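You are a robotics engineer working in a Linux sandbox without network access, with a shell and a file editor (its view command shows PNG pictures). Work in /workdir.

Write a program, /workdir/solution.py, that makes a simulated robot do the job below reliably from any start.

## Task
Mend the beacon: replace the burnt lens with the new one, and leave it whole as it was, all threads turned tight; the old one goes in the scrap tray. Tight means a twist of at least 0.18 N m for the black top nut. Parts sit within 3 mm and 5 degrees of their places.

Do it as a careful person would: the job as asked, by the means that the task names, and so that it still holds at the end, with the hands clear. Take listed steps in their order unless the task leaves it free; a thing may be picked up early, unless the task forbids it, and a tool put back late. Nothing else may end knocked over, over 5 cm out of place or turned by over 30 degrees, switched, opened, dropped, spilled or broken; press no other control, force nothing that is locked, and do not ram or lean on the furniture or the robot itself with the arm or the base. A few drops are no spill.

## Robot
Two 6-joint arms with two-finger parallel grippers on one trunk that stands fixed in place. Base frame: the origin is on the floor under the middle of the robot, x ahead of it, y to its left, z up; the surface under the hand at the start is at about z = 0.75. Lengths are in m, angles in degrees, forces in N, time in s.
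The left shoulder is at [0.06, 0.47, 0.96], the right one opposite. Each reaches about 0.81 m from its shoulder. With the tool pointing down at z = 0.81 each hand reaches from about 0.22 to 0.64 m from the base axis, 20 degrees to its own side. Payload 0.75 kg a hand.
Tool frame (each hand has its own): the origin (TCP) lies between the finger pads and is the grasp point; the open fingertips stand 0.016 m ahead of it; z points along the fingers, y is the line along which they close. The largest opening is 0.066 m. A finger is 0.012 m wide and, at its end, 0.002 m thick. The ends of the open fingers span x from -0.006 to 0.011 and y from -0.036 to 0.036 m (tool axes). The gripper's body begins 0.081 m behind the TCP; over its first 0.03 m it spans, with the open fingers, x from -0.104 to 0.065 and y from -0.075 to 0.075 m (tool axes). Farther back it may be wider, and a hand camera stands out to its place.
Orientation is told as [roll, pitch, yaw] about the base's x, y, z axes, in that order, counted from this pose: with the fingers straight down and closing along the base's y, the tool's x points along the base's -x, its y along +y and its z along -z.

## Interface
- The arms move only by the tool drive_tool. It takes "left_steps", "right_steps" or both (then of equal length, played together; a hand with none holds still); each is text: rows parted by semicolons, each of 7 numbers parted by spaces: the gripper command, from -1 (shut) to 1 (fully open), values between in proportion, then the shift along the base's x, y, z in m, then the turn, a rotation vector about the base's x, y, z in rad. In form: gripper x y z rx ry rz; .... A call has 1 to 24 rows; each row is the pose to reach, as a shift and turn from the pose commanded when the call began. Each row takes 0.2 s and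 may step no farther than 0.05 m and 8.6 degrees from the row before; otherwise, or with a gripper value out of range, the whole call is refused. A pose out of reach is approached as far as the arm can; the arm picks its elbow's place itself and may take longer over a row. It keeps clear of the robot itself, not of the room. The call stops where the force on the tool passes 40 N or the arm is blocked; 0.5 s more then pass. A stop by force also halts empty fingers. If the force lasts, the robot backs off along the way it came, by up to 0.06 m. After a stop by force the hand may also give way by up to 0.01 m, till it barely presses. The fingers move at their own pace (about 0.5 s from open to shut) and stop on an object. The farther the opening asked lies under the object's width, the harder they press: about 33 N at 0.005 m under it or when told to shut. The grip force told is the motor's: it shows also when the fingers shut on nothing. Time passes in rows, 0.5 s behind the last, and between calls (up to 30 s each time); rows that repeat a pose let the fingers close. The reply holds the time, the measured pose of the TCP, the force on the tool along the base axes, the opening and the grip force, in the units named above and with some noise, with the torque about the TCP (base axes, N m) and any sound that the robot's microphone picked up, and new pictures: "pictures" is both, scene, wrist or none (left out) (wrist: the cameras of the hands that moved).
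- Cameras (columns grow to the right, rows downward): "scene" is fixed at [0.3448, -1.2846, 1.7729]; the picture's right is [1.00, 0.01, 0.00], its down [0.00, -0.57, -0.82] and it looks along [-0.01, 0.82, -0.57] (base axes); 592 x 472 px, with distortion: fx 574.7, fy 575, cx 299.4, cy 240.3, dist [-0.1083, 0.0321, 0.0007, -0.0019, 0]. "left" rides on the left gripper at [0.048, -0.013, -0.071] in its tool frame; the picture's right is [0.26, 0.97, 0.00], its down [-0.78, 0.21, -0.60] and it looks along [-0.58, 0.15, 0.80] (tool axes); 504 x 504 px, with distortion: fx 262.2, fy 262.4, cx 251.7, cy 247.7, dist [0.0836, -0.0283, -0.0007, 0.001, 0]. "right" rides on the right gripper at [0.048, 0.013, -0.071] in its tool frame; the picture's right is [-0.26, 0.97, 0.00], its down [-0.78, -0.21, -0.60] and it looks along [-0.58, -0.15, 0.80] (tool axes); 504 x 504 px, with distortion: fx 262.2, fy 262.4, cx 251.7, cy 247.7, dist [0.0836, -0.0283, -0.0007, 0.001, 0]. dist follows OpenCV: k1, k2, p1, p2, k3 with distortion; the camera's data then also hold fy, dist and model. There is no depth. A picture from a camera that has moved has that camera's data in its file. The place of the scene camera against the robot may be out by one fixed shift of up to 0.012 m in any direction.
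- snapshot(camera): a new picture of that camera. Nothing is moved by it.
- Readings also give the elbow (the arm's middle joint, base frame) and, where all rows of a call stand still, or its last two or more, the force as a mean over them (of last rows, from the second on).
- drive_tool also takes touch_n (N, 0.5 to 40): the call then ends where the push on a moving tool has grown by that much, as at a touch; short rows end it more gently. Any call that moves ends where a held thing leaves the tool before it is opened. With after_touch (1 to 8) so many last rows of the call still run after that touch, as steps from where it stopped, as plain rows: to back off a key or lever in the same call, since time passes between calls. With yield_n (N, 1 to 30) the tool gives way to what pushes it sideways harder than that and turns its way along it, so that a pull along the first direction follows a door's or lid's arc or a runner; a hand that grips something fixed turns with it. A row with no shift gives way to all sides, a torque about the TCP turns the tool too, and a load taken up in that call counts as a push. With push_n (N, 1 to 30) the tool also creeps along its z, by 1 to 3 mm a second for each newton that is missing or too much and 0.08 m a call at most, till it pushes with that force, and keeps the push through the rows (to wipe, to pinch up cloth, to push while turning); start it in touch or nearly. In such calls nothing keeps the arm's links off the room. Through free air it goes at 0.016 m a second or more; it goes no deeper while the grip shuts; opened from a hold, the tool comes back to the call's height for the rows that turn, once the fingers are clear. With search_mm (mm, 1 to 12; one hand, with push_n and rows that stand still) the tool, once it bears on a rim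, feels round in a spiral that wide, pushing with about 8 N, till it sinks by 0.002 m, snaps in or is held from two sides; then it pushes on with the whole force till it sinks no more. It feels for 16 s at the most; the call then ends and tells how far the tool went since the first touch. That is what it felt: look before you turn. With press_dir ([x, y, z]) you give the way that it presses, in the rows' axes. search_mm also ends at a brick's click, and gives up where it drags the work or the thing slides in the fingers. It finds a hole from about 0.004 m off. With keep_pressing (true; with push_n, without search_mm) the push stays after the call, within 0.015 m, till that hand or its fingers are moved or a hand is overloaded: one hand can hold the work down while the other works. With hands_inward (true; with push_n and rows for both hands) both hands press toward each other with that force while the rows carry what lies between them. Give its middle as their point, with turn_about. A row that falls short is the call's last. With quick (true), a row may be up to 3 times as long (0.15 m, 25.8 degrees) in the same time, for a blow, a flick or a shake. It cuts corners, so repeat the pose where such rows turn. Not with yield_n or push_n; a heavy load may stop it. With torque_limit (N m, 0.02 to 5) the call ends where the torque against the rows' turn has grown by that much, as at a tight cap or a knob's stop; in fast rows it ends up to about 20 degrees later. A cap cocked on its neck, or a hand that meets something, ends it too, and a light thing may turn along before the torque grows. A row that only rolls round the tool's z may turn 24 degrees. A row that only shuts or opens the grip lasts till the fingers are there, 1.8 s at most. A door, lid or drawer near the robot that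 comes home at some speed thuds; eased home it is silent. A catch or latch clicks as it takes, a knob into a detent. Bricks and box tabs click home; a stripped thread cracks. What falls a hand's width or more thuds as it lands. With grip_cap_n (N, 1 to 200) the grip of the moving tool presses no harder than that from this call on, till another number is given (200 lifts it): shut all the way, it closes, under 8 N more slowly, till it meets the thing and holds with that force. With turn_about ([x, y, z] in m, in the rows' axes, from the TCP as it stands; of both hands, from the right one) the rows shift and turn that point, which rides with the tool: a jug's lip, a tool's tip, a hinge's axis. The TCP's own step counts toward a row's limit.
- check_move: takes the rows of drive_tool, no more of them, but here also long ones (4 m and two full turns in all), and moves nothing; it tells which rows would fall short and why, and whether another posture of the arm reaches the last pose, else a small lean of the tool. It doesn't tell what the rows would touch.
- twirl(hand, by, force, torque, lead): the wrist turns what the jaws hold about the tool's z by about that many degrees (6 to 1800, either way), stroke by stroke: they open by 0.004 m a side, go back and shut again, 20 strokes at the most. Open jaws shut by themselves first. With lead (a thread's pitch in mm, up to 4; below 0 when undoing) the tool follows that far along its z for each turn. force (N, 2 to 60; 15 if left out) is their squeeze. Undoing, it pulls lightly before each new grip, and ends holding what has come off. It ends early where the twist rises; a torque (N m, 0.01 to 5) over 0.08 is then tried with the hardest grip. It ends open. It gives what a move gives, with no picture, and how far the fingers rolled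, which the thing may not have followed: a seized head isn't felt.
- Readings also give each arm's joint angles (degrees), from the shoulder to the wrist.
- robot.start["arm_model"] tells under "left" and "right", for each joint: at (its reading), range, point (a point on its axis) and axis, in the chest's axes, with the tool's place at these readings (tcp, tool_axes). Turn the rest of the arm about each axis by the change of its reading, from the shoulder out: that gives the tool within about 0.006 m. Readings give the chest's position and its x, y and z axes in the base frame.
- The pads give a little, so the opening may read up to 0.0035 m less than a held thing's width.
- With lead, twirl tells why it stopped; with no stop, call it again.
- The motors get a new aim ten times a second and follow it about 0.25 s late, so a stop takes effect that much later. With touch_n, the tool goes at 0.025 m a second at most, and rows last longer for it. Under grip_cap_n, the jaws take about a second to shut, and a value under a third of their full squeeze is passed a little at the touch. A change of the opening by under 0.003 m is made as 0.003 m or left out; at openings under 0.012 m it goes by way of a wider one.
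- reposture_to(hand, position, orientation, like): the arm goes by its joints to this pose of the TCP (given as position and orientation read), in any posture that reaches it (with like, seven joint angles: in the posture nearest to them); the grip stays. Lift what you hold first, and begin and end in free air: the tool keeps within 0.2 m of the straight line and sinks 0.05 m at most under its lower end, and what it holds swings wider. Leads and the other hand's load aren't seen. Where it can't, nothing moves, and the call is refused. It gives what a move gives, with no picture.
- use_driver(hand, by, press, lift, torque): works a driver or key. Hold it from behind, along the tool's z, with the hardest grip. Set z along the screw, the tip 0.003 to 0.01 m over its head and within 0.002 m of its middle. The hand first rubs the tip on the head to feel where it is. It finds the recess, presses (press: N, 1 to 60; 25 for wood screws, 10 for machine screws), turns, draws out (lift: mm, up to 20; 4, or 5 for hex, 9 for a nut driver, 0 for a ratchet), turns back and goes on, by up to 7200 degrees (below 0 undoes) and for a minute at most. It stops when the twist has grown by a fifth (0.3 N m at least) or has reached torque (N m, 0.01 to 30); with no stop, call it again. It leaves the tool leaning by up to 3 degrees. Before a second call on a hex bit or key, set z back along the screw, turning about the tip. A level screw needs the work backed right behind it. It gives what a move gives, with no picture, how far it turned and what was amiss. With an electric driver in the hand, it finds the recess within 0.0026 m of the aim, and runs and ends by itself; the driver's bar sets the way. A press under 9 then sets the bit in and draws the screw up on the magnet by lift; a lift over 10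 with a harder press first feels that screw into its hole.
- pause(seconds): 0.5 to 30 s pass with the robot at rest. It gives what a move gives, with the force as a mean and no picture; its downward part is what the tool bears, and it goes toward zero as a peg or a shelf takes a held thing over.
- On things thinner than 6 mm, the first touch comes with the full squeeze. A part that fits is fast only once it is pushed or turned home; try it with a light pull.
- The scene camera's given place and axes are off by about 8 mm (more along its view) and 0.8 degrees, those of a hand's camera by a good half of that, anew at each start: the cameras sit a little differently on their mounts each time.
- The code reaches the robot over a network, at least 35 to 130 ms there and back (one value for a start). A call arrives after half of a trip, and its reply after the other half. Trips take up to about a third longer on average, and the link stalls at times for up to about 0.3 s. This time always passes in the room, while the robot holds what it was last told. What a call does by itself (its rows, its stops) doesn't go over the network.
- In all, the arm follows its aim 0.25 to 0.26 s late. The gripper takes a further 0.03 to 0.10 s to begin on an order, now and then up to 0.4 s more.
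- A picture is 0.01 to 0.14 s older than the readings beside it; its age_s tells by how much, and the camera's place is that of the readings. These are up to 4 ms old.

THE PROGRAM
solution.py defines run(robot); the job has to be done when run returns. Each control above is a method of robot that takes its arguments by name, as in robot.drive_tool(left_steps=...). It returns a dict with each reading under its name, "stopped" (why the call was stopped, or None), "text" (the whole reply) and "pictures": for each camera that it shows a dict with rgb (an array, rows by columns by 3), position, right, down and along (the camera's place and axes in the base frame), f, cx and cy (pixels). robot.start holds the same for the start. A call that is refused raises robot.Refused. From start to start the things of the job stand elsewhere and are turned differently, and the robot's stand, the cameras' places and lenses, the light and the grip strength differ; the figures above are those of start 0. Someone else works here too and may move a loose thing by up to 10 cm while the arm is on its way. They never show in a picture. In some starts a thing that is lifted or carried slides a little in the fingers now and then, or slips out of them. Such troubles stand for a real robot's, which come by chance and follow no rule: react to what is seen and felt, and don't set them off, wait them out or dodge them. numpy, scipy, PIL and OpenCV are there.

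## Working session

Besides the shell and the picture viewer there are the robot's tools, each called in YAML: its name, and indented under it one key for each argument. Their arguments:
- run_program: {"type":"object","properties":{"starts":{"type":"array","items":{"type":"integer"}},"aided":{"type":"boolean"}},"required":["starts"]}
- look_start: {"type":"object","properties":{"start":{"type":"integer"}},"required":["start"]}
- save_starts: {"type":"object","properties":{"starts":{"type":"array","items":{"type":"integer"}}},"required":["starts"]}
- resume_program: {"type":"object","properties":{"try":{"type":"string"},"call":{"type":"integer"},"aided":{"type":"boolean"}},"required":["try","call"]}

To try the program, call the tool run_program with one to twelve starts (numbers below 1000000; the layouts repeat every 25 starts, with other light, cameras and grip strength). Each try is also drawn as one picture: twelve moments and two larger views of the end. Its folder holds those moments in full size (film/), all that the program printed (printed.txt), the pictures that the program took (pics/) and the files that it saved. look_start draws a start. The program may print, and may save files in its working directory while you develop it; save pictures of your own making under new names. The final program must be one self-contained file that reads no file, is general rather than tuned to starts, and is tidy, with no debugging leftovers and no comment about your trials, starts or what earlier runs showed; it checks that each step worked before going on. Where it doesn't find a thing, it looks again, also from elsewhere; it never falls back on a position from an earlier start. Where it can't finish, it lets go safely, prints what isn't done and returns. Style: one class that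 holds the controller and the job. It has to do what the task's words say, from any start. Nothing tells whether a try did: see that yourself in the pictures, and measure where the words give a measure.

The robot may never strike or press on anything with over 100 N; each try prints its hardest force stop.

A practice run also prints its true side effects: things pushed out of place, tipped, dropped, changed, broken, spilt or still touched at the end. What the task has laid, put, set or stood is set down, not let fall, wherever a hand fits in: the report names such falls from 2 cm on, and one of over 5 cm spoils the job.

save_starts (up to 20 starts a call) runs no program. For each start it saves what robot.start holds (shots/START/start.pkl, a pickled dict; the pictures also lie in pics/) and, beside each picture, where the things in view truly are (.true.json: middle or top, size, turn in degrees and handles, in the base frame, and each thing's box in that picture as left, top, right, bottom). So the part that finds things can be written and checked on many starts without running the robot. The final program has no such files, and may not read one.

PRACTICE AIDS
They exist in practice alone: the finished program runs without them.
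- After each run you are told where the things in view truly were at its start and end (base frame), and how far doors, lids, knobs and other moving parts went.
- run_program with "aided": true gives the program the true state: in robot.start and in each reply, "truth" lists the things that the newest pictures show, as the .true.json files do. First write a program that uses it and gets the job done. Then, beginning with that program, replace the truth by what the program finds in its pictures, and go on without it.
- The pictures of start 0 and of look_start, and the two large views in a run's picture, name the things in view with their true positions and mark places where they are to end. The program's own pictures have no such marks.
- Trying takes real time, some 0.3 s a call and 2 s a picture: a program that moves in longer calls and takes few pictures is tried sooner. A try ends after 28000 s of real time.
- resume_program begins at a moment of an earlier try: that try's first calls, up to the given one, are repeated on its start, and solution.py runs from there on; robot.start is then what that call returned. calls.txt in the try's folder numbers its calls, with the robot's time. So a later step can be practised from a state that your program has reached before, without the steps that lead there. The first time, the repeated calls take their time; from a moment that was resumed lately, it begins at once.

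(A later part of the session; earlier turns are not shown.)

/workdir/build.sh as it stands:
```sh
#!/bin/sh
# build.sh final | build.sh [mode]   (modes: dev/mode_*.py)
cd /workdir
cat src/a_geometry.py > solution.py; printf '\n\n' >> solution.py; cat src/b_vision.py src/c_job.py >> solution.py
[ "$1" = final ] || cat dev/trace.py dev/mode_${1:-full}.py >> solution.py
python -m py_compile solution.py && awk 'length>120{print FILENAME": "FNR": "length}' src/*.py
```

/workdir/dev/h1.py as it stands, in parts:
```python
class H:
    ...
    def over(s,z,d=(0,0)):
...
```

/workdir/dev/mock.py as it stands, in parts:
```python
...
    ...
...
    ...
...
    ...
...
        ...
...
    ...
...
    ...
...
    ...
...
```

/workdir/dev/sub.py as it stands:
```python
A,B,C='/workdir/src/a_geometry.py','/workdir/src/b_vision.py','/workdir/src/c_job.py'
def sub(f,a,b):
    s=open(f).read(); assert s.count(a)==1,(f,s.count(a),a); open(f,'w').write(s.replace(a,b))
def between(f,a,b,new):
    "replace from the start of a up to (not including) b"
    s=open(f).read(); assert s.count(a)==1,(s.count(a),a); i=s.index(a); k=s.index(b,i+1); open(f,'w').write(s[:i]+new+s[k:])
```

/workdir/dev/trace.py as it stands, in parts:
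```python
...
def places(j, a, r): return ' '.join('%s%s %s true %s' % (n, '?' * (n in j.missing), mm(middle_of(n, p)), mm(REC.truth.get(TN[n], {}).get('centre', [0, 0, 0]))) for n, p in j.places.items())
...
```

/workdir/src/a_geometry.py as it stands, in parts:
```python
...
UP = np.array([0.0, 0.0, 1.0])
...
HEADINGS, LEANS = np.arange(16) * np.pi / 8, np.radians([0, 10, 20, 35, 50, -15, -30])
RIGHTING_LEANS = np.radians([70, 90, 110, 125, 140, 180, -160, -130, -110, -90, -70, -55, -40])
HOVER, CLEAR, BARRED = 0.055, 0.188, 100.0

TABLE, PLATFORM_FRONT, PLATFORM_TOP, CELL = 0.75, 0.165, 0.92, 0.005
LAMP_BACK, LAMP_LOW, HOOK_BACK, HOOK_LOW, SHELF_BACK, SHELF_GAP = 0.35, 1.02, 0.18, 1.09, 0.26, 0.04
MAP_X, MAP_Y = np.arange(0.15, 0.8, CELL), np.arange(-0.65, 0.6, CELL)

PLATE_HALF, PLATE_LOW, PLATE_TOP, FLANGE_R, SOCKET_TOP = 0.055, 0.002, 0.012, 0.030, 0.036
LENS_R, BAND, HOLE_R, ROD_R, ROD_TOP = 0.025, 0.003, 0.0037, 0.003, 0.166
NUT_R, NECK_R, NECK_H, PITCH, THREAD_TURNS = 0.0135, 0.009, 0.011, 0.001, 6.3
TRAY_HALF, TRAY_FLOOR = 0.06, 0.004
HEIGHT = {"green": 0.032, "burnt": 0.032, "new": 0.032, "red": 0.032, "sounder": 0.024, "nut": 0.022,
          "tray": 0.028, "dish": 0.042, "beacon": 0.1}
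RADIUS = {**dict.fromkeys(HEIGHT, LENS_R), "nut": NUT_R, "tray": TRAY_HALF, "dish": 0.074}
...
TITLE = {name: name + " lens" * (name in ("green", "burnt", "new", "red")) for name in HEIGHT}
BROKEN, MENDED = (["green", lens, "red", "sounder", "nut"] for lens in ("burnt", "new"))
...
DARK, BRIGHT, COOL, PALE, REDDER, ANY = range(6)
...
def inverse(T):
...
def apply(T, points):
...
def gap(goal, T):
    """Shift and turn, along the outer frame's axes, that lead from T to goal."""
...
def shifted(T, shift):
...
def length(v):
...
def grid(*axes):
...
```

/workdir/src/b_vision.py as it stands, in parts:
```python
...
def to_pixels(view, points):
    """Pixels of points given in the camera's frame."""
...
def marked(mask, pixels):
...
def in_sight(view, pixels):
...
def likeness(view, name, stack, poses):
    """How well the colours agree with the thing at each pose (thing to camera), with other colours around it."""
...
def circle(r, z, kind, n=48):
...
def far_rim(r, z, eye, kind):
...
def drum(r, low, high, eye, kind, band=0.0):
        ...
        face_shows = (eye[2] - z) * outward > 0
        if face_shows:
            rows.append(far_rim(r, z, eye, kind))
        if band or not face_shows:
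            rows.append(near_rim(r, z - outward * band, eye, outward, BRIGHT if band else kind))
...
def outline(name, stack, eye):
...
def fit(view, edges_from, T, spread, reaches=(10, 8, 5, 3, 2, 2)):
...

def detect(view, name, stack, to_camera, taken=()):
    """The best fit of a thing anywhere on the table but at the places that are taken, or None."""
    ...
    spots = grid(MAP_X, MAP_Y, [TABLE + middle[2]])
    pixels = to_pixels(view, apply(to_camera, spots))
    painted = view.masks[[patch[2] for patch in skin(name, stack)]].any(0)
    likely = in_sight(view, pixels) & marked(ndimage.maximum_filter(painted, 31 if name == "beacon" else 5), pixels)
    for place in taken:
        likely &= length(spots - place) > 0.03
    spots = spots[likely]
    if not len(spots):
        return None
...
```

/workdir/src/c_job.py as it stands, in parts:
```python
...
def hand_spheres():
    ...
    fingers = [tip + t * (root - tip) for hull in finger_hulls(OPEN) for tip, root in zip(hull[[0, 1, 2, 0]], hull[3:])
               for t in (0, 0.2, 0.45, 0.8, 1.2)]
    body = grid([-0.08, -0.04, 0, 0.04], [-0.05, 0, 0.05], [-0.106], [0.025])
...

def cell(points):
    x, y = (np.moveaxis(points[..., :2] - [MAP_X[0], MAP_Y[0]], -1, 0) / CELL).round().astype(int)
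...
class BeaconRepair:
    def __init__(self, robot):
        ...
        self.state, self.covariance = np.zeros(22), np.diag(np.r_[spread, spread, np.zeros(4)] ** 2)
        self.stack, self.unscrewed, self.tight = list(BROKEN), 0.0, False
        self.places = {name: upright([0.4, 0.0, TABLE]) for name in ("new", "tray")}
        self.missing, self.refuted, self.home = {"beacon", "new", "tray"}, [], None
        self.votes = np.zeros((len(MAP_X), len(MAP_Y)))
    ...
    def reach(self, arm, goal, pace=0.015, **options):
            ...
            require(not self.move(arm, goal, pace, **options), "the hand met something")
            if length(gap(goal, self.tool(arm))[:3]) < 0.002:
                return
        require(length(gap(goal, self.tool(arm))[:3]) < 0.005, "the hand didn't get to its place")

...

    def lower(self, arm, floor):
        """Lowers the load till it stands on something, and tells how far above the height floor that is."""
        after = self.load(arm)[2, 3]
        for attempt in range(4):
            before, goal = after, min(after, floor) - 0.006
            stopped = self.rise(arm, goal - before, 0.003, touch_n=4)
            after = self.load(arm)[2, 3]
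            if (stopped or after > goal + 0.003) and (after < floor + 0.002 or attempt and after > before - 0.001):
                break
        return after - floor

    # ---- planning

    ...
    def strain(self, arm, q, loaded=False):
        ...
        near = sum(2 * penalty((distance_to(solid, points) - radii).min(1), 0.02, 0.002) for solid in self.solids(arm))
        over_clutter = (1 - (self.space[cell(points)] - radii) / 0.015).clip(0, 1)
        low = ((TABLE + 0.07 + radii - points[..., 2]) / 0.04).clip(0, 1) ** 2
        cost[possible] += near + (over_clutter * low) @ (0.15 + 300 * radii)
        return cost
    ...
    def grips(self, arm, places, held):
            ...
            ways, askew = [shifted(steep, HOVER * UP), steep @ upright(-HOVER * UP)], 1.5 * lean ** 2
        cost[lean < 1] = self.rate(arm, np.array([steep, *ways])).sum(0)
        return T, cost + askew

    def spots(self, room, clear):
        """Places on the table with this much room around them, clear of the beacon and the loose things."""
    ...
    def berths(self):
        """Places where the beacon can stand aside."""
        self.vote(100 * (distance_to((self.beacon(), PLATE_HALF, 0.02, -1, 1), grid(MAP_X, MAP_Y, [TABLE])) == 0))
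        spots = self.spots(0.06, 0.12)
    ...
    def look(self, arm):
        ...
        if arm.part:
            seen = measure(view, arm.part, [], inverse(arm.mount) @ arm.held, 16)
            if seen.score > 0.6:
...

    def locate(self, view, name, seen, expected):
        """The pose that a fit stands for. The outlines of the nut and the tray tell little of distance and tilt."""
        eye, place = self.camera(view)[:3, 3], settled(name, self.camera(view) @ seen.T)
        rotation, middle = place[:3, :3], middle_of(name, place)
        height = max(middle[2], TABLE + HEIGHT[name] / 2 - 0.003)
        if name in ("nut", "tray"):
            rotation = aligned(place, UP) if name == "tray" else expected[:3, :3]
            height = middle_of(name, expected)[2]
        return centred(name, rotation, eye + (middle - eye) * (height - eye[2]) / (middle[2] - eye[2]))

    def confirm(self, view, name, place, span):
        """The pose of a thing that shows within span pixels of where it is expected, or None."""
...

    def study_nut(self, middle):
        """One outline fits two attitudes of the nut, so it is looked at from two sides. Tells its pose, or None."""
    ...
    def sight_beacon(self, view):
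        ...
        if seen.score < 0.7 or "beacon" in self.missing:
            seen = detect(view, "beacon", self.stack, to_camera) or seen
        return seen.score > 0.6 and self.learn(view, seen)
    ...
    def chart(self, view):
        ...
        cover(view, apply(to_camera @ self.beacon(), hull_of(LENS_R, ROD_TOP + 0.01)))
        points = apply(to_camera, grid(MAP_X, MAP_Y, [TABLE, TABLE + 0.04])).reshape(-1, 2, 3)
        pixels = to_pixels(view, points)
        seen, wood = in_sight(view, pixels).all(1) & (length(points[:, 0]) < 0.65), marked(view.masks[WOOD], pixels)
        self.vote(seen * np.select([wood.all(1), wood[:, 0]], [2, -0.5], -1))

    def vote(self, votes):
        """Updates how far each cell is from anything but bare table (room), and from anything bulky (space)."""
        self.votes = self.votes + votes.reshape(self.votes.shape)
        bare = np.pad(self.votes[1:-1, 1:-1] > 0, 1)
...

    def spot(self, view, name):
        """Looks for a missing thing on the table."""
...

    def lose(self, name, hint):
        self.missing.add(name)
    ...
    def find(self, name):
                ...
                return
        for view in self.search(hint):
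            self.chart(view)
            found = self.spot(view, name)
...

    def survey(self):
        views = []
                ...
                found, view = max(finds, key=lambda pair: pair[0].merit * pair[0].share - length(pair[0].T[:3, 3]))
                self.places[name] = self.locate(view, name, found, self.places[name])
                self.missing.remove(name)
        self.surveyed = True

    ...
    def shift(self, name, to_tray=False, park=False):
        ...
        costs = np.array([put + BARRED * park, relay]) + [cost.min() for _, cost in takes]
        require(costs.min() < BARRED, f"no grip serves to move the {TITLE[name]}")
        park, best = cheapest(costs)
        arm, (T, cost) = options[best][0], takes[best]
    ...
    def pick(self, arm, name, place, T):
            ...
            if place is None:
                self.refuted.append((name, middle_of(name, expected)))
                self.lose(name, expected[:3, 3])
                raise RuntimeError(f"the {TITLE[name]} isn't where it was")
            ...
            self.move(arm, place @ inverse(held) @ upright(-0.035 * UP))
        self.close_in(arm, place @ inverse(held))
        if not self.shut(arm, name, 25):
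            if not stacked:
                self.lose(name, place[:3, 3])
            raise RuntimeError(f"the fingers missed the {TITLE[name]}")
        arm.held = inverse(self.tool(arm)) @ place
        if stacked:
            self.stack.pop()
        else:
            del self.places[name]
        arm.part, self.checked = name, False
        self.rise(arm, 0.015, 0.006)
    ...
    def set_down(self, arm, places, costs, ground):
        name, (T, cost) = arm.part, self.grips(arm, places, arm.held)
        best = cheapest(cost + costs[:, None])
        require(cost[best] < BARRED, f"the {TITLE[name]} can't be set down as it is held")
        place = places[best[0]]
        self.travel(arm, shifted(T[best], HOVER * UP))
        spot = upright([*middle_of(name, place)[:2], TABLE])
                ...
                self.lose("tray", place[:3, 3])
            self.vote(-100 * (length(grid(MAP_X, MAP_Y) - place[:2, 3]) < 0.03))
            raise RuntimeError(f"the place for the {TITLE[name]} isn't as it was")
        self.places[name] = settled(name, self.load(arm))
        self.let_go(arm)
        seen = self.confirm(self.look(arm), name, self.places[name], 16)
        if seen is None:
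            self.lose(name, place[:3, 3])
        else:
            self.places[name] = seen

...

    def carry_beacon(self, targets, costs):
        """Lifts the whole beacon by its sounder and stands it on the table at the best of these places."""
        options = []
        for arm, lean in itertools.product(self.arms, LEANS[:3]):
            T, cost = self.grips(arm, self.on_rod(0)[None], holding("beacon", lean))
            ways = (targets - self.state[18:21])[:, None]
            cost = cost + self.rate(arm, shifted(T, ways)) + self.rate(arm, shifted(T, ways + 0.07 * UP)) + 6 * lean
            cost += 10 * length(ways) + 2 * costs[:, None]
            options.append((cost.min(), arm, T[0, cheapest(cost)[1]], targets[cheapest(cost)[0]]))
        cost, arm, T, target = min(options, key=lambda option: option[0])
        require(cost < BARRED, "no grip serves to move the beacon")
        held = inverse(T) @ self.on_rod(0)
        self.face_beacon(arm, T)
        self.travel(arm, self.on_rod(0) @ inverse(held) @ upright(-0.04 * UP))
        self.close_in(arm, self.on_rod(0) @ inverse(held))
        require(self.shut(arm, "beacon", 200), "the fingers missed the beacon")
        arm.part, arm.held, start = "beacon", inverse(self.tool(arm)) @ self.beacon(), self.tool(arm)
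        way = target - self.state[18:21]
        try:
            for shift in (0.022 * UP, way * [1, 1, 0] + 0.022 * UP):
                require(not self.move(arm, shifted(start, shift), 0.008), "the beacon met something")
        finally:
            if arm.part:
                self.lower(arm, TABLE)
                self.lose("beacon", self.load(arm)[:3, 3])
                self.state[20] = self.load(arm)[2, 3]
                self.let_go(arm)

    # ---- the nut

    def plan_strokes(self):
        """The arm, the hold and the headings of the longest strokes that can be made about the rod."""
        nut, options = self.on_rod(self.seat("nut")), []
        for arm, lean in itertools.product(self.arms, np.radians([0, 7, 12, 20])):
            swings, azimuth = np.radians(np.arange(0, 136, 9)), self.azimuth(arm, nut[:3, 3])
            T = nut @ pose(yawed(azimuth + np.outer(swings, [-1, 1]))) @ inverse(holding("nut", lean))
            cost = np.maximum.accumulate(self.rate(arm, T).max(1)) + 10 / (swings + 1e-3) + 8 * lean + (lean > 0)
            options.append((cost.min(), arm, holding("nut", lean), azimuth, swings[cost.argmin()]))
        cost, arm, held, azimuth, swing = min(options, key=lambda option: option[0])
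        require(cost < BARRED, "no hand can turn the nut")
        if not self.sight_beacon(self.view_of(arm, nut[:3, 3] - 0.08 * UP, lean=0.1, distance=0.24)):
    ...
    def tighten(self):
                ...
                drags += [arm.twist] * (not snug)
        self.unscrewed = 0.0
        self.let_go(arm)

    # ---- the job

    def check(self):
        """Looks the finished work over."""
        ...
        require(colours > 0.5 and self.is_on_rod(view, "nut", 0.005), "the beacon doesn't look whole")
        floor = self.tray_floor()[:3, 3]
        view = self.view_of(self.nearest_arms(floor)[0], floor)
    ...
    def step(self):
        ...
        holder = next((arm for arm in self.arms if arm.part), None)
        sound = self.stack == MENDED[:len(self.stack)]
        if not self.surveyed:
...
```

View /workdir/v/m.jpg

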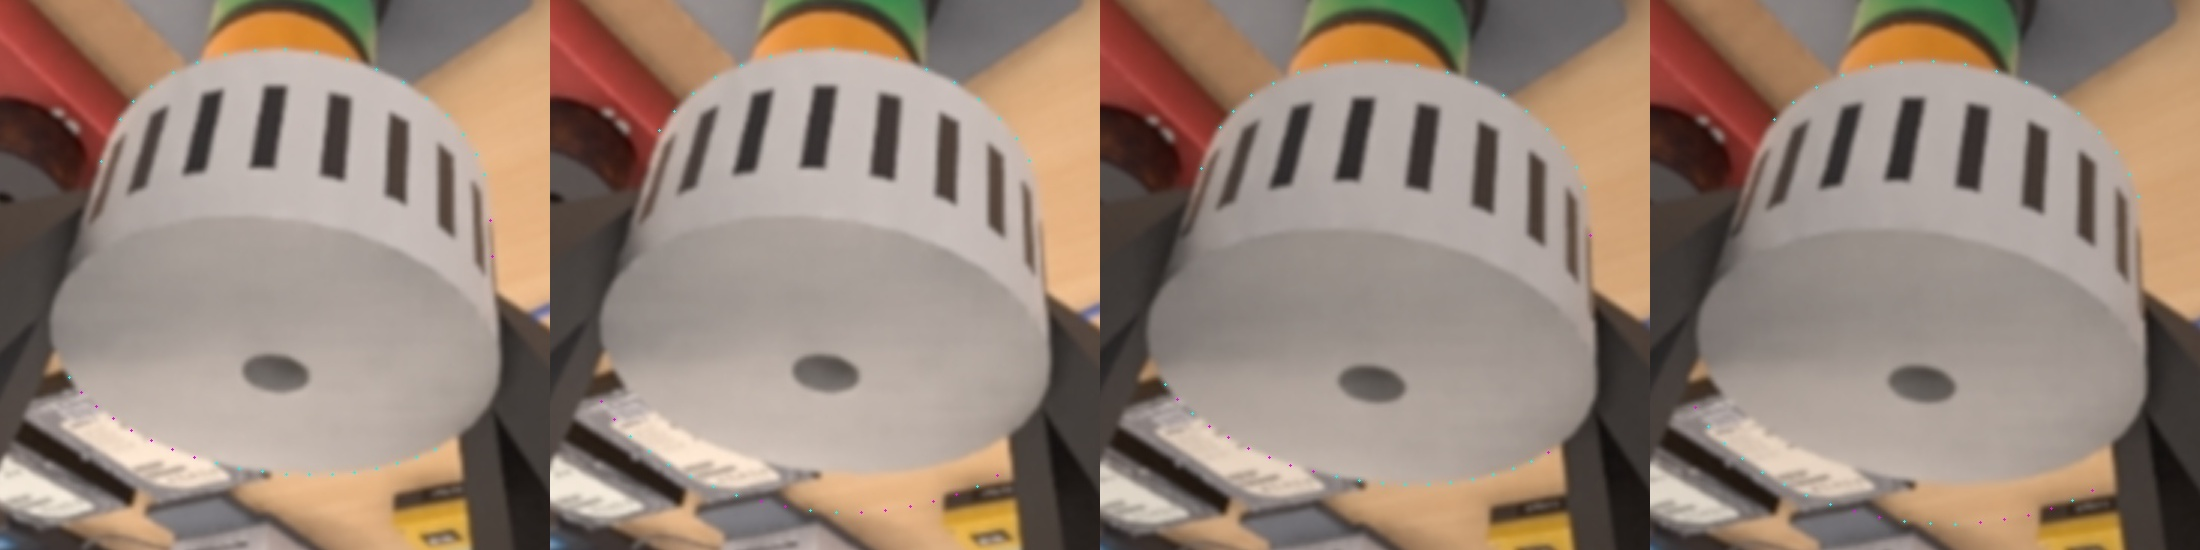

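```bash
cd /workdir && cat > /tmp/ed2.py <<'E'
exec(open('/workdir/dev/sub.py').read())
# vision
sub(B,'''        if face_shows:
            rows.append(far_rim(r, z, eye, kind))
''','''        if face_shows:
            rows += [far_rim(r, z, eye, kind)] + [circle(HOLE_R, z, ANY, 12)] * bool(r == LENS_R and length(eye) < 0.2)
''')
between(B,'def detect(','    pixels = to_pixels(view, apply(to_camera, spots))','''def follow(view, name, T):
    """Fits a held part, which is where it was unless another pose fits plainly better."""
    kept = fit(view, lambda eye: outline(name, [], eye), T, [0.003] * 3 + [0.05, 0.05, 1e-4], (4, 3, 2, 2))
    slid = measure(view, name, [], T, 16)
    return slid if slid.score > kept.score + 0.08 else kept


def detect(view, name, stack, to_camera, spots):
    """The best fit of a thing at any of these spots on the table, or None."""
    middle = HEIGHT[name] / 2 * UP
    spots = spots + middle
''')
sub(B,'''    likely = in_sight(view, pixels) & marked(ndimage.maximum_filter(painted, 31 if name == "beacon" else 5), pixels)
    for place in taken:
        likely &= length(spots - place) > 0.03
    spots = spots[likely]
''','''    painted = ndimage.maximum_filter(painted, 31 if name == "beacon" else 5)
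    spots = spots[in_sight(view, pixels) & marked(painted, pixels)]
''')
sub(A,'''TRAY_HALF, TRAY_FLOOR = 0.06, 0.004''','''TRAY_HALF, TRAY_FLOOR, DISH_FLARE = 0.06, 0.004, 0.38''')
sub(A,'''HOVER, CLEAR, BARRED = 0.055, 0.188, 100.0''','''HOVER, CLEAR, LADEN_REACH, BARRED = 0.055, 0.188, 0.455, 100.0''')
sub(A,'''MAP_X, MAP_Y = np.arange(0.15, 0.8, CELL), np.arange(-0.65, 0.6, CELL)
''','''MAP_X, MAP_Y = np.arange(0.15, 0.8, CELL), np.arange(-0.65, 0.6, CELL)
CELLS = np.array(list(itertools.product(MAP_X, MAP_Y, [TABLE])))
''')
# planner
sub(C,"for t in (0, 0.2, 0.45, 0.8, 1.2)]","for t in (0, 0.12, 0.26, 0.42, 0.6, 0.85, 1.2)]")
sub(C,'''def cell(points):''','''def distance_to_wall(dish, points):
    depth = dish[2, 3] + HEIGHT["dish"] - points[..., 2]
    wall = RADIUS["dish"] - DISH_FLARE * depth.clip(0)
    return np.hypot(length(points[..., :2] - dish[:2, 3]) - wall, np.minimum(depth, 0))


def cell(points):''')
sub(C,'''self.missing, self.refuted, self.home = {"beacon", "new", "tray"}, [], None''','''self.missing, self.home, self.dish, self.failed_grips = {"beacon", "new", "tray"}, None, None, []''')
sub(C,'''self.stack, self.unscrewed, self.tight = list(BROKEN), 0.0, False''','''self.stack, self.unscrewed, self.tight, self.cocked = list(BROKEN), 0.0, False, False''')
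sub(C,'''            if length(gap(goal, self.tool(arm))[:3]) < 0.002:
                return
        require(length(gap(goal, self.tool(arm))[:3]) < 0.005, "the hand didn't get to its place")''','''            miss = gap(goal, self.tool(arm))[:3]
            if length(miss) < 0.002:
                return
        require(length(miss * [0.5, 0.5, 1]) < 0.005, "the hand didn't get to its place")''')
between(C,'    def lower(','    # ---- planning','''    def lower(self, arm, floor):
        """Lowers the load till it stands on something, and tells how far above the height floor that is."""
        height = self.load(arm)[2, 3] - floor
        for force in (4, 4, 8, 8, 14):
            goal = min(height, 0) - 0.006
            stopped = self.rise(arm, goal - height, 0.003, touch_n=force)
            height = self.load(arm)[2, 3] - floor
            if (stopped or height > goal + 0.003) and height < 0.0005 * force:
                break
        return height

''')
sub(C,'''        over_clutter = (1''','''        if self.dish is not None:
            near += 25 * (1 - (distance_to_wall(self.dish, points) - radii).min(1) / 0.014).clip(0, 1.2) ** 2
        over_clutter = (1''')
sub(C,"@ (0.15 + 300 * radii)","@ (0.1 + 300 * radii)")
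sub(C,'''        cost[lean < 1] = self.rate(arm, np.array([steep, *ways])).sum(0)
''','''        cost[lean < 1] = self.rate(arm, np.array([steep, *ways])).sum(0)
        for failed in self.failed_grips:
            cost += 8 * (length((T - failed)[..., :3, 3]) < 0.03) * (T[..., :3, 1] @ failed[:3, 1]) ** 8
''')
sub(C,"-1, 1), grid(MAP_X, MAP_Y, [TABLE])) == 0))","-1, 1), CELLS) == 0))")
sub(C,"seen = measure(view, arm.part, [], inverse(arm.mount) @ arm.held, 16)","seen = follow(view, arm.part, inverse(arm.mount) @ arm.held)")
sub(C,'''detect(view, "beacon", self.stack, to_camera) or seen''','''detect(view, "beacon", self.stack, to_camera, CELLS) or seen''')
sub(C,'''        points = apply(to_camera, grid(MAP_X, MAP_Y, [TABLE, TABLE + 0.04])).reshape(-1, 2, 3)
''','''        points = apply(to_camera, CELLS[:, None] + np.outer([0, 0.04], UP))
''')
sub(C,'''[2, -0.5], -1))
''','''[2, -0.5], -1))
        dish = self.spot(view, "dish")
        if dish and dish.merit > 0.6:
            self.dish = self.locate(view, "dish", dish, upright(TABLE * UP))
''')
between(C,'    def locate(','    def confirm(','''    def locate(self, view, name, seen, expected):
        """The pose that a fit stands for. Only a drum's outline tells its distance and tilt well."""
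        eye, place = self.camera(view)[:3, 3], settled(name, self.camera(view) @ seen.T)
        rotation, middle = place[:3, :3], middle_of(name, place)
        height = max(middle[2], TABLE + HEIGHT[name] / 2 - 0.003)
        if RADIUS[name] != LENS_R:
            rotation = aligned(place, UP) if name == "tray" else expected[:3, :3]
            height = middle_of(name, expected)[2]
        return centred(name, rotation, eye + (middle - eye) * (height - eye[2]) / (middle[2] - eye[2]))

''')
sub(C,'''    def study_nut(self, middle):''','''    def study(self, name, middle):
        """Takes a closer look at what seems to be a missing thing. Tells its pose, or None."""
        if name == "nut":
            return self.study_nut(middle)
        for swing in (0, 0.9, -0.9):
            view = self.view_of(self.nearest_arms(middle)[0], middle, swing, 0.4, 0.17 + 2 * RADIUS[name])
            self.chart(view)
            found = self.spot(view, name, length((CELLS - middle)[:, :2]) < 0.04)
            if found:
                return self.locate(view, name, found, self.places[name])
        return None

    def study_nut(self, middle):''')
between(C,'    def spot(self','    def lose(','''    def spot(self, view, name, where=True):
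        """Looks for a thing in these cells of the table, but not where a part is known to be."""
        where = where & (CELLS[:, 0] > self.corner[0] - 0.02) & (CELLS[:, 1] < self.corner[1] + 0.02)
        for other in self.places.keys() - self.missing:
            if max(RADIUS[name], RADIUS[other]) <= LENS_R:
                where &= length((CELLS - middle_of(other, self.places[other]))[:, :2]) > 0.03
        return detect(view, name, self.stack, inverse(self.camera(view)), CELLS[where])

''')
between(C,'        for view in self.search(hint):\n            self.chart','    def survey(','''        where = np.ones(len(CELLS), bool)
        for view in self.search(hint):
            self.chart(view)
            found = self.spot(view, name, where)
            if found:
                middle = middle_of(name, self.locate(view, name, found, self.places[name]))
                place = self.study(name, middle)
                if place is not None:
                    self.places[name] = place
                    self.missing.remove(name)
                    return
                where &= length((CELLS - middle)[:, :2]) > 0.03
        raise RuntimeError(f"the {TITLE[name]} isn't to be seen")

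''')
sub(C,'''                self.places[name] = self.locate(view, name, found, self.places[name])
                self.missing.remove(name)
        self.surveyed''','''                self.lose(name, self.locate(view, name, found, self.places[name])[:3, 3])
        self.surveyed''')
sub(C,'''        require(costs.min() < BARRED, f"no grip serves to move the {TITLE[name]}")
''','''        if costs.min() >= BARRED:
            if name in self.places:
                self.lose(name, origin[:3, 3])
            raise RuntimeError(f"no grip serves to move the {TITLE[name]}")
''')
sub(C,'''                self.refuted.append((name, middle_of(name, expected)))
''','')
sub(C,'''        self.close_in(arm, place @ inverse(held))
        if not self.shut(arm, name, 25):
            if not stacked:
                self.lose(name, place[:3, 3])
            raise RuntimeError(f"the fingers missed the {TITLE[name]}")
''','''        try:
            self.close_in(arm, place @ inverse(held))
            require(self.shut(arm, name, 25), f"the fingers missed the {TITLE[name]}")
        except RuntimeError:
            self.failed_grips.append(self.tool(arm))
            self.let_go(arm)
            self.lose("beacon" if stacked else name, place[:3, 3])
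            raise
''')
sub(C,'''arm.part, self.checked = name, False''','''arm.part, self.checked, self.cocked = name, False, False''')
sub(C,'''name, (T, cost) = arm.part, self.grips(arm, places, arm.held)
        best''','''name, (T, cost) = arm.part, self.grips(arm, shifted(places, 0.01 * UP), arm.held)
        best''')
sub(C,"self.travel(arm, shifted(T[best], HOVER * UP))","self.travel(arm, shifted(T[best], (HOVER - 0.01) * UP))")
sub(C,"(length(grid(MAP_X, MAP_Y) - place[:2, 3]) < 0.03)","(length(CELLS - spot[:3, 3]) < 0.03)")
between(C,'    def carry_beacon(','    # ---- the nut','''    def carry_beacon(self, targets, costs):
        """Lifts the whole beacon by its sounder and stands it on the table at the best of these places.

        Far out, the shoulder can hold this weight but not draw it in, so there the way has to keep its distance.
        """
        origin, options = self.state[18:21], []
        for arm, lean in itertools.product(self.arms, LEANS[:3]):
            T, cost = self.grips(arm, self.on_rod(0)[None], holding("beacon", lean))
            ways = (targets - origin)[:, None]
            cost = cost + self.rate(arm, shifted(T, ways)) + self.rate(arm, shifted(T, ways + 0.06 * UP)) + 6 * lean
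            here, there = (length((point - arm.shoulder)[..., :2]) for point in (origin, targets))
            drawn = (np.maximum(here, there) > LADEN_REACH) * np.minimum(((there - here) / 0.003) ** 2, 40)
            cost += 10 * length(ways) + (2 * costs + drawn)[:, None]
            options.append((cost.min(), arm, T[0, cheapest(cost)[1]], targets[cheapest(cost)[0]]))
        cost, arm, T, target = min(options, key=lambda option: option[0])
        require(cost < BARRED, "no grip serves to move the beacon")
        held = inverse(T) @ self.on_rod(0)
        self.face_beacon(arm, T)
        self.travel(arm, self.on_rod(0) @ inverse(held) @ upright(-0.04 * UP))
        self.close_in(arm, self.on_rod(0) @ inverse(held))
        require(self.shut(arm, "beacon", 200), "the fingers missed the beacon")
        arm.part, arm.held = "beacon", inverse(self.tool(arm)) @ self.beacon()
        try:
            for place in (target, origin):
                start, way = self.tool(arm), (place - self.load(arm)[:3, 3]) * [1, 1, 0]
                for shift in (0.03 * UP, way + 0.03 * UP):
                    require(not self.move(arm, shifted(start, shift), 0.005), "the beacon met something")
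                if self.lower(arm, TABLE) < 0.008:
                    break
        except RuntimeError:
            if arm.part:
                self.lower(arm, TABLE)
            raise
        finally:
            if arm.part:
                self.lose("beacon", self.load(arm)[:3, 3])
                self.state[20] = self.load(arm)[2, 3]
                self.let_go(arm)

''')
sub(C,'''        self.unscrewed = 0.0
        self.let_go(arm)
''','''        self.let_go(arm)
        if self.unscrewed > 1.5:
            self.tight, self.cocked = False, True
            raise RuntimeError("the nut jams before it is down")
        self.unscrewed = 0.0
''')
between(C,'    def check(self','        floor = self.tray_floor()[:3, 3]','''    def looks_whole(self, swing):
        view = self.view_of(self.nearest_arms(self.state[18:21])[0], self.state[18:21] + 0.09 * UP, swing, 0.45)
        return (self.sight_beacon(view) and self.is_on_rod(view, "nut", 0.005)
                and likeness(view, "beacon", MENDED, (inverse(self.camera(view)) @ self.beacon())[None])[0] > 0.5)

    def check(self):
        """Looks the finished work over."""
        require(any(map(self.looks_whole, (0, 0.7, -0.7, 1.4))), "the beacon doesn't look whole")
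''')
sub(C,"sound = self.stack == MENDED[:len(self.stack)]","sound = self.stack == MENDED[:len(self.stack)] and not self.cocked")
E
python3 /tmp/ed2.py && ./build.sh && cat dev/mock.py; grep -h "find ends" runs/024_start1[02]/dev.txt | cut -c1-150
```

```text
"planner test without physics: python dev/mock.py layout[:drop seed] ..."
import sys,pickle,time,traceback,os
os.environ['OMP_NUM_THREADS']=os.environ['OPENBLAS_NUM_THREADS']='1'
exec(''.join(open('/workdir/src/'+f).read() for f in ('a_geometry.py','b_vision.py','c_job.py')))
np.set_printoptions(suppress=True, precision=0, linewidth=200)
L=pickle.load(open('/workdir/dev/layouts.pkl','rb')); DISH,STATIC=pickle.load(open('/workdir/dev/static.pkl','rb'))
L[15]['scrap tray']=dict(centre=[.397,.038,.764],yaw=-164,tilt=0)
G=grid(MAP_X,MAP_Y); STATIC=STATIC|((G[:,0]>.235)&(G[:,0]<.48)&(G[:,1]>-.5)&(G[:,1]<.345)).reshape(STATIC.shape)
V=os.environ.get('V')
def hl(T): return '(%d,%d h%d l%d)'%(*(T[:2,3]*1e3),np.degrees(np.arctan2(-T[0,1],T[1,1])),np.degrees(np.arccos(np.clip(-T[2,2],-1,1))))
class Mock(BeaconRepair):
    def __init__(s,n,seed):
        start=pickle.load(open(f'/workdir/shots/{n}/start.pkl','rb'))
        super().__init__(SimpleNamespace(start=start,Refused=KeyError)); s.n=n; s.rng=np.random.default_rng([n,seed]); s.log=[]; s.rows=0; s.drop=s.rng.integers(0,8) if seed%2 else -1; s.picks=0
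        s.err=s.rng.normal(size=18)*np.sqrt(np.diag(s.covariance)[:18])*(seed>0); s.clear={}
        d=L[n]; s.true={}
        for k,t in (('beacon','beacon base'),('new','new lens'),('tray','scrap tray')):
            c=np.array(d[t]['centre']); R=yawed(np.radians(d[t]['yaw']))@turn(np.radians([d[t]['tilt']%180,0,0]))
            s.true[k]=pose(R,c-(0.083 if k=='beacon' else HEIGHT[k]/2)*R[:,2])
        x,y=DISH[n]; s.obs={'lamp':(upright([x+.104,y-.031,0]),0,.065,1.04,1.2),'post':(upright([x-.044,y+.176,0]),.015,0,0,2),'hook':(upright([x-.135,y+.187,0]),0,.008,1.115,1.135),
            'dish':(upright([x,y,0]),0,.075,0,.792),'drives':(upright([x,y-.37,0]),.06,0,0,.77),'drives2':(upright([x,y-.5,0]),.06,0,0,.77)}
        s.static=(ndimage.shift(STATIC*1.,np.round((DISH[n]-[.565,.235])/CELL),order=0).ravel()>0)&(length(G-DISH[n])>.078)
    def anchor(s,arm): pass
    def drive(s,arm,track,**o):
        track=np.array(track); s.rows+=len(track)+3; e=s.state[arm.errors]
        if np.abs(np.clip(track,*arm.limits)-track).max()>.01: s.log.append('LIMIT')
        full=np.vstack([arm.q,track]); Ts=forward(arm,full); step=max(np.degrees(length(gap(a,b)[3:])) for a,b in zip(Ts,Ts[1:]))
        if step>8.3 and np.abs(np.diff(full,axis=0)[:,:5]).max()>1e-6: s.log.append('STEP%.0f'%step)
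        T,_,joints=chain(arm,track+e[:6]); fore=joints[:,4:5]+np.array([[0],[.3],[.6]])*(joints[:,2:3]-joints[:,4:5])
        P=np.concatenate([apply(T,HAND_SPHERES[:,:3]),fore],1)+e[6:]; r=np.r_[HAND_SPHERES[:,3],.05,.045,.045]
        for k,o in s.obs.items():
            d=(distance_to(o,P)-r)+1*((r==0)&(k=='dish')); s.clear[k]=min(s.clear.get(k,1),d.min())
            if d.min()<.005: s.log.append('~%s%d#%d%s'%(k,d.min()*1e3,cheapest(d)[1],hl(T[cheapest(d)[0]])))
        arm.q=track[-1]
        if arm.part=='beacon': s.true['beacon']=s.load(arm)
    def look(s,arm): return SimpleNamespace(arm=arm,q=arm.q)
    def sight_beacon(s,view):
        T=s.true['beacon']; s.state[:18]=s.err; s.state[18:]=*T[:3,3],np.arctan2(T[1,0],T[0,0]); s.covariance=np.eye(22)*1e-6; return True
    def chart(s,view):
        bare=s.static.copy()
        for k,T in s.true.items(): bare&=distance_to((T,{'beacon':.055,'tray':.06}.get(k,0),.005+(k=='new')*.025,-1,1),np.c_[G,G[:,0]*0+.76])>0
        s.vote(np.where(bare,2,-1))
    def spot(s,view,name):
        if name=='new' and length(s.true['new'][:2,3]-s.true['beacon'][:2,3])<.05: return None
        return SimpleNamespace(T=s.true[name],merit=1,share=1)
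    def locate(s,view,name,seen,expected): return seen.T
    def confirm(s,view,name,place,span): return place
    def study_nut(s,m):
        [s.view_of(s.nearest_arms(m)[0],m,swing,.55,.17) for swing in (-.8,.8)]; return s.true['nut']
    def is_on_rod(s,view,name,within): return name in s.stack
    def shows(s,*a): return True
    def shut(s,arm,name,force): arm.grip=-1; return True
    def lower(s,arm,floor): s.rise(arm,floor-s.load(arm)[2,3]); return 0
    def check(s):
        s.view_of(s.nearest_arms(s.state[18:21])[0], s.state[18:21] + 0.09 * UP, lean=0.45); f=s.tray_floor()[:3,3]; s.view_of(s.nearest_arms(f)[0],f); s.checked=True
    def strokes(s):
        k=s.plan_strokes(); s.log.append('strokes %s %d l%d'%(k.arm.hand[0],np.degrees(k.swing),np.degrees(np.arccos(-k.held[2,2])))); s.regrip(k,-k.swing,1); s.wind(k,k.swing); s.let_go(k.arm)
    def unscrew(s): s.strokes(); s.unscrewed=7
    def tighten(s): s.strokes(); s.unscrewed=0; s.tight=True
    def pick(s,arm,name,place,T):
        s.log.append('%s:%s%s'%(name,arm.hand[0],hl(T))); super().pick(arm,name,place,T); s.picks+=1
        if s.picks-1==s.drop:
            s.vote(0*G[:,0]); ok=(s.room[cell(G)]>.03)&(length(G-s.state[18:20])<.22)&(length(G-s.state[18:20])>.06)&np.all([length(G-p[:2,3])>.06 for p in s.places.values()],0); p=G[s.rng.choice(np.flatnonzero(ok))]; a=s.rng.choice([np.pi/2,np.pi/2,np.pi*(name=='nut')])
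            s.true[name]=centred(name,yawed(s.rng.uniform(0,6.28))@pitched(a),np.r_[p,TABLE+(RADIUS[name] if 1<a<2 else HEIGHT[name]/2)])
            arm.part=None; s.lose(name,s.load(arm)[:3,3]); s.log.append('DROP%d'%np.degrees(a)); raise RuntimeError('drop')
    def let_go(s,arm):
        if arm.part: s.log.append('>'+hl(s.tool(arm)))
        super().let_go(arm)
    def attempt(s,action):
        try: return action()
        except RuntimeError as e:
            s.log.append('!'+str(e)+'@'+'/'.join(f.name for f in traceback.extract_tb(e.__traceback__)[2:-1])); s.troubles[str(e)]+=1; s.recover(); return True
import io,contextlib
def one(a):
    n,seed=map(int,(a+':0').split(':')[:2]); t=time.time(); j=Mock(n,seed)
    with contextlib.redirect_stdout(io.StringIO()): j.run()
    bad=[x for x in j.log if x[0] in '!LS' and not x.startswith('!drop')]
    print(a,'FAIL' if j.undone() else 'ok','picks',j.picks,'rows',j.rows,'cpu %.0f'%(time.time()-t),{k:int(v*1e3) for k,v in j.clear.items() if v<.015},[x for x in j.log if x.startswith(('strokes','DROP'))][:2],{b:bad.count(b) for b in bad},flush=True)
    if V: print('   ',' '.join(j.log))
    return j
if __name__=='__main__':
    from multiprocessing import Pool
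    def f(a): one(a)
    with Pool(2) as p: p.map(f,sys.argv[1:],1)
  71   164  find ends -> None new [353.4 168.6 763.0] true [351.0 169.0 766.0] tray [ 357.3 -110.8  764.0] true [ 357.0 -109.0  764.0]
 289   508  find ends -> None tray [ 357.3 -110.8  764.0] true [ 357.0 -109.0  764.0] new [269.6  51.6 765.3] true [269.0  49.0 766.0] nut [368.6  32.
  81   201  find ends -> None new [385.1 176.0 763.0] true [388.0 175.0 766.0] tray [347.9 -13.0 764.0] true [348.0  -9.0 764.0]
```

```bash
cd /workdir; ls; wc -l src/*.py dev/*.py; cat dev/mock.py
```

```text
__pycache__
build.sh
dev
pics
runs
shots
solution.py
src
start0
summ.py
v
   150 src/a_geometry.py
   341 src/b_vision.py
   998 src/c_job.py
    36 dev/base.py
   103 dev/c0.py
   521 dev/core.py
    40 dev/dbg.py
    20 dev/e1.py
    36 dev/e10.py
    21 dev/e11.py
    27 dev/e12.py
    21 dev/e13.py
    19 dev/e2.py
    19 dev/e3.py
    15 dev/e4.py
    28 dev/e5.py
    12 dev/e6.py
    26 dev/e7.py
    39 dev/e8.py
    11 dev/e9.py
    41 dev/h1.py
    24 dev/kin.py
    19 dev/mkstatic.py
    84 dev/mock.py
     1 dev/mode_full.py
     1 dev/mode_survey.py
    13 dev/mont.py
    12 dev/off.py
     4 dev/off2.py
    31 dev/off3.py
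     6 dev/sub.py
    14 dev/t1.py
    14 dev/t2.py
    18 dev/t3.py
     9 dev/t4.py
    21 dev/t5.py
    62 dev/t6.py
    39 dev/t7.py
    11 dev/t8.py
    88 dev/trace.py
   135 dev/vis.py
  3130 total
"planner test without physics: python dev/mock.py layout[:drop seed] ..."
import sys,pickle,time,traceback,os
os.environ['OMP_NUM_THREADS']=os.environ['OPENBLAS_NUM_THREADS']='1'
exec(''.join(open('/workdir/src/'+f).read() for f in ('a_geometry.py','b_vision.py','c_job.py')))
np.set_printoptions(suppress=True, precision=0, linewidth=200)
L=pickle.load(open('/workdir/dev/layouts.pkl','rb')); DISH,STATIC=pickle.load(open('/workdir/dev/static.pkl','rb'))
L[15]['scrap tray']=dict(centre=[.397,.038,.764],yaw=-164,tilt=0)
G=grid(MAP_X,MAP_Y); STATIC=STATIC|((G[:,0]>.235)&(G[:,0]<.48)&(G[:,1]>-.5)&(G[:,1]<.345)).reshape(STATIC.shape)
V=os.environ.get('V')
def hl(T): return '(%d,%d h%d l%d)'%(*(T[:2,3]*1e3),np.degrees(np.arctan2(-T[0,1],T[1,1])),np.degrees(np.arccos(np.clip(-T[2,2],-1,1))))
class Mock(BeaconRepair):
    def __init__(s,n,seed):
        start=pickle.load(open(f'/workdir/shots/{n}/start.pkl','rb'))
        super().__init__(SimpleNamespace(start=start,Refused=KeyError)); s.n=n; s.rng=np.random.default_rng([n,seed]); s.log=[]; s.rows=0; s.drop=s.rng.integers(0,8) if seed%2 else -1; s.picks=0
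        s.err=s.rng.normal(size=18)*np.sqrt(np.diag(s.covariance)[:18])*(seed>0); s.clear={}
        d=L[n]; s.true={}
        for k,t in (('beacon','beacon base'),('new','new lens'),('tray','scrap tray')):
            c=np.array(d[t]['centre']); R=yawed(np.radians(d[t]['yaw']))@turn(np.radians([d[t]['tilt']%180,0,0]))
            s.true[k]=pose(R,c-(0.083 if k=='beacon' else HEIGHT[k]/2)*R[:,2])
        x,y=DISH[n]; s.obs={'lamp':(upright([x+.104,y-.031,0]),0,.065,1.04,1.2),'post':(upright([x-.044,y+.176,0]),.015,0,0,2),'hook':(upright([x-.135,y+.187,0]),0,.008,1.115,1.135),
            'dish':(upright([x,y,0]),0,.075,0,.792),'drives':(upright([x,y-.37,0]),.06,0,0,.77),'drives2':(upright([x,y-.5,0]),.06,0,0,.77)}
        s.static=(ndimage.shift(STATIC*1.,np.round((DISH[n]-[.565,.235])/CELL),order=0).ravel()>0)&(length(G-DISH[n])>.078)
    def anchor(s,arm): pass
    def drive(s,arm,track,**o):
        track=np.array(track); s.rows+=len(track)+3; e=s.state[arm.errors]
        if np.abs(np.clip(track,*arm.limits)-track).max()>.01: s.log.append('LIMIT')
        full=np.vstack([arm.q,track]); Ts=forward(arm,full); step=max(np.degrees(length(gap(a,b)[3:])) for a,b in zip(Ts,Ts[1:]))
        if step>8.3 and np.abs(np.diff(full,axis=0)[:,:5]).max()>1e-6: s.log.append('STEP%.0f'%step)
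        T,_,joints=chain(arm,track+e[:6]); fore=joints[:,4:5]+np.array([[0],[.3],[.6]])*(joints[:,2:3]-joints[:,4:5])
        P=np.concatenate([apply(T,HAND_SPHERES[:,:3]),fore],1)+e[6:]; r=np.r_[HAND_SPHERES[:,3],.05,.045,.045]
        for k,o in s.obs.items():
            d=(distance_to(o,P)-r)+1*((r==0)&(k=='dish')); s.clear[k]=min(s.clear.get(k,1),d.min())
            if d.min()<.005: s.log.append('~%s%d#%d%s'%(k,d.min()*1e3,cheapest(d)[1],hl(T[cheapest(d)[0]])))
        arm.q=track[-1]
        if arm.part=='beacon': s.true['beacon']=s.load(arm)
    def look(s,arm): return SimpleNamespace(arm=arm,q=arm.q)
    def sight_beacon(s,view):
        T=s.true['beacon']; s.state[:18]=s.err; s.state[18:]=*T[:3,3],np.arctan2(T[1,0],T[0,0]); s.covariance=np.eye(22)*1e-6; return True
    def chart(s,view):
        bare=s.static.copy()
        for k,T in s.true.items(): bare&=distance_to((T,{'beacon':.055,'tray':.06}.get(k,0),.005+(k=='new')*.025,-1,1),np.c_[G,G[:,0]*0+.76])>0
        s.vote(np.where(bare,2,-1))
    def spot(s,view,name):
        if name=='new' and length(s.true['new'][:2,3]-s.true['beacon'][:2,3])<.05: return None
        return SimpleNamespace(T=s.true[name],merit=1,share=1)
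    def locate(s,view,name,seen,expected): return seen.T
    def confirm(s,view,name,place,span): return place
    def study_nut(s,m):
        [s.view_of(s.nearest_arms(m)[0],m,swing,.55,.17) for swing in (-.8,.8)]; return s.true['nut']
    def is_on_rod(s,view,name,within): return name in s.stack
    def shows(s,*a): return True
    def shut(s,arm,name,force): arm.grip=-1; return True
    def lower(s,arm,floor): s.rise(arm,floor-s.load(arm)[2,3]); return 0
    def check(s):
        s.view_of(s.nearest_arms(s.state[18:21])[0], s.state[18:21] + 0.09 * UP, lean=0.45); f=s.tray_floor()[:3,3]; s.view_of(s.nearest_arms(f)[0],f); s.checked=True
    def strokes(s):
        k=s.plan_strokes(); s.log.append('strokes %s %d l%d'%(k.arm.hand[0],np.degrees(k.swing),np.degrees(np.arccos(-k.held[2,2])))); s.regrip(k,-k.swing,1); s.wind(k,k.swing); s.let_go(k.arm)
    def unscrew(s): s.strokes(); s.unscrewed=7
    def tighten(s): s.strokes(); s.unscrewed=0; s.tight=True
    def pick(s,arm,name,place,T):
        s.log.append('%s:%s%s'%(name,arm.hand[0],hl(T))); super().pick(arm,name,place,T); s.picks+=1
        if s.picks-1==s.drop:
            s.vote(0*G[:,0]); ok=(s.room[cell(G)]>.03)&(length(G-s.state[18:20])<.22)&(length(G-s.state[18:20])>.06)&np.all([length(G-p[:2,3])>.06 for p in s.places.values()],0); p=G[s.rng.choice(np.flatnonzero(ok))]; a=s.rng.choice([np.pi/2,np.pi/2,np.pi*(name=='nut')])
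            s.true[name]=centred(name,yawed(s.rng.uniform(0,6.28))@pitched(a),np.r_[p,TABLE+(RADIUS[name] if 1<a<2 else HEIGHT[name]/2)])
            arm.part=None; s.lose(name,s.load(arm)[:3,3]); s.log.append('DROP%d'%np.degrees(a)); raise RuntimeError('drop')
    def let_go(s,arm):
        if arm.part: s.log.append('>'+hl(s.tool(arm)))
        super().let_go(arm)
    def attempt(s,action):
        try: return action()
        except RuntimeError as e:
            s.log.append('!'+str(e)+'@'+'/'.join(f.name for f in traceback.extract_tb(e.__traceback__)[2:-1])); s.troubles[str(e)]+=1; s.recover(); return True
import io,contextlib
def one(a):
    n,seed=map(int,(a+':0').split(':')[:2]); t=time.time(); j=Mock(n,seed)
    with contextlib.redirect_stdout(io.StringIO()): j.run()
    bad=[x for x in j.log if x[0] in '!LS' and not x.startswith('!drop')]
    print(a,'FAIL' if j.undone() else 'ok','picks',j.picks,'rows',j.rows,'cpu %.0f'%(time.time()-t),{k:int(v*1e3) for k,v in j.clear.items() if v<.015},[x for x in j.log if x.startswith(('strokes','DROP'))][:2],{b:bad.count(b) for b in bad},flush=True)
    if V: print('   ',' '.join(j.log))
    return j
if __name__=='__main__':
    from multiprocessing import Pool
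    def f(a): one(a)
    with Pool(2) as p: p.map(f,sys.argv[1:],1)
```

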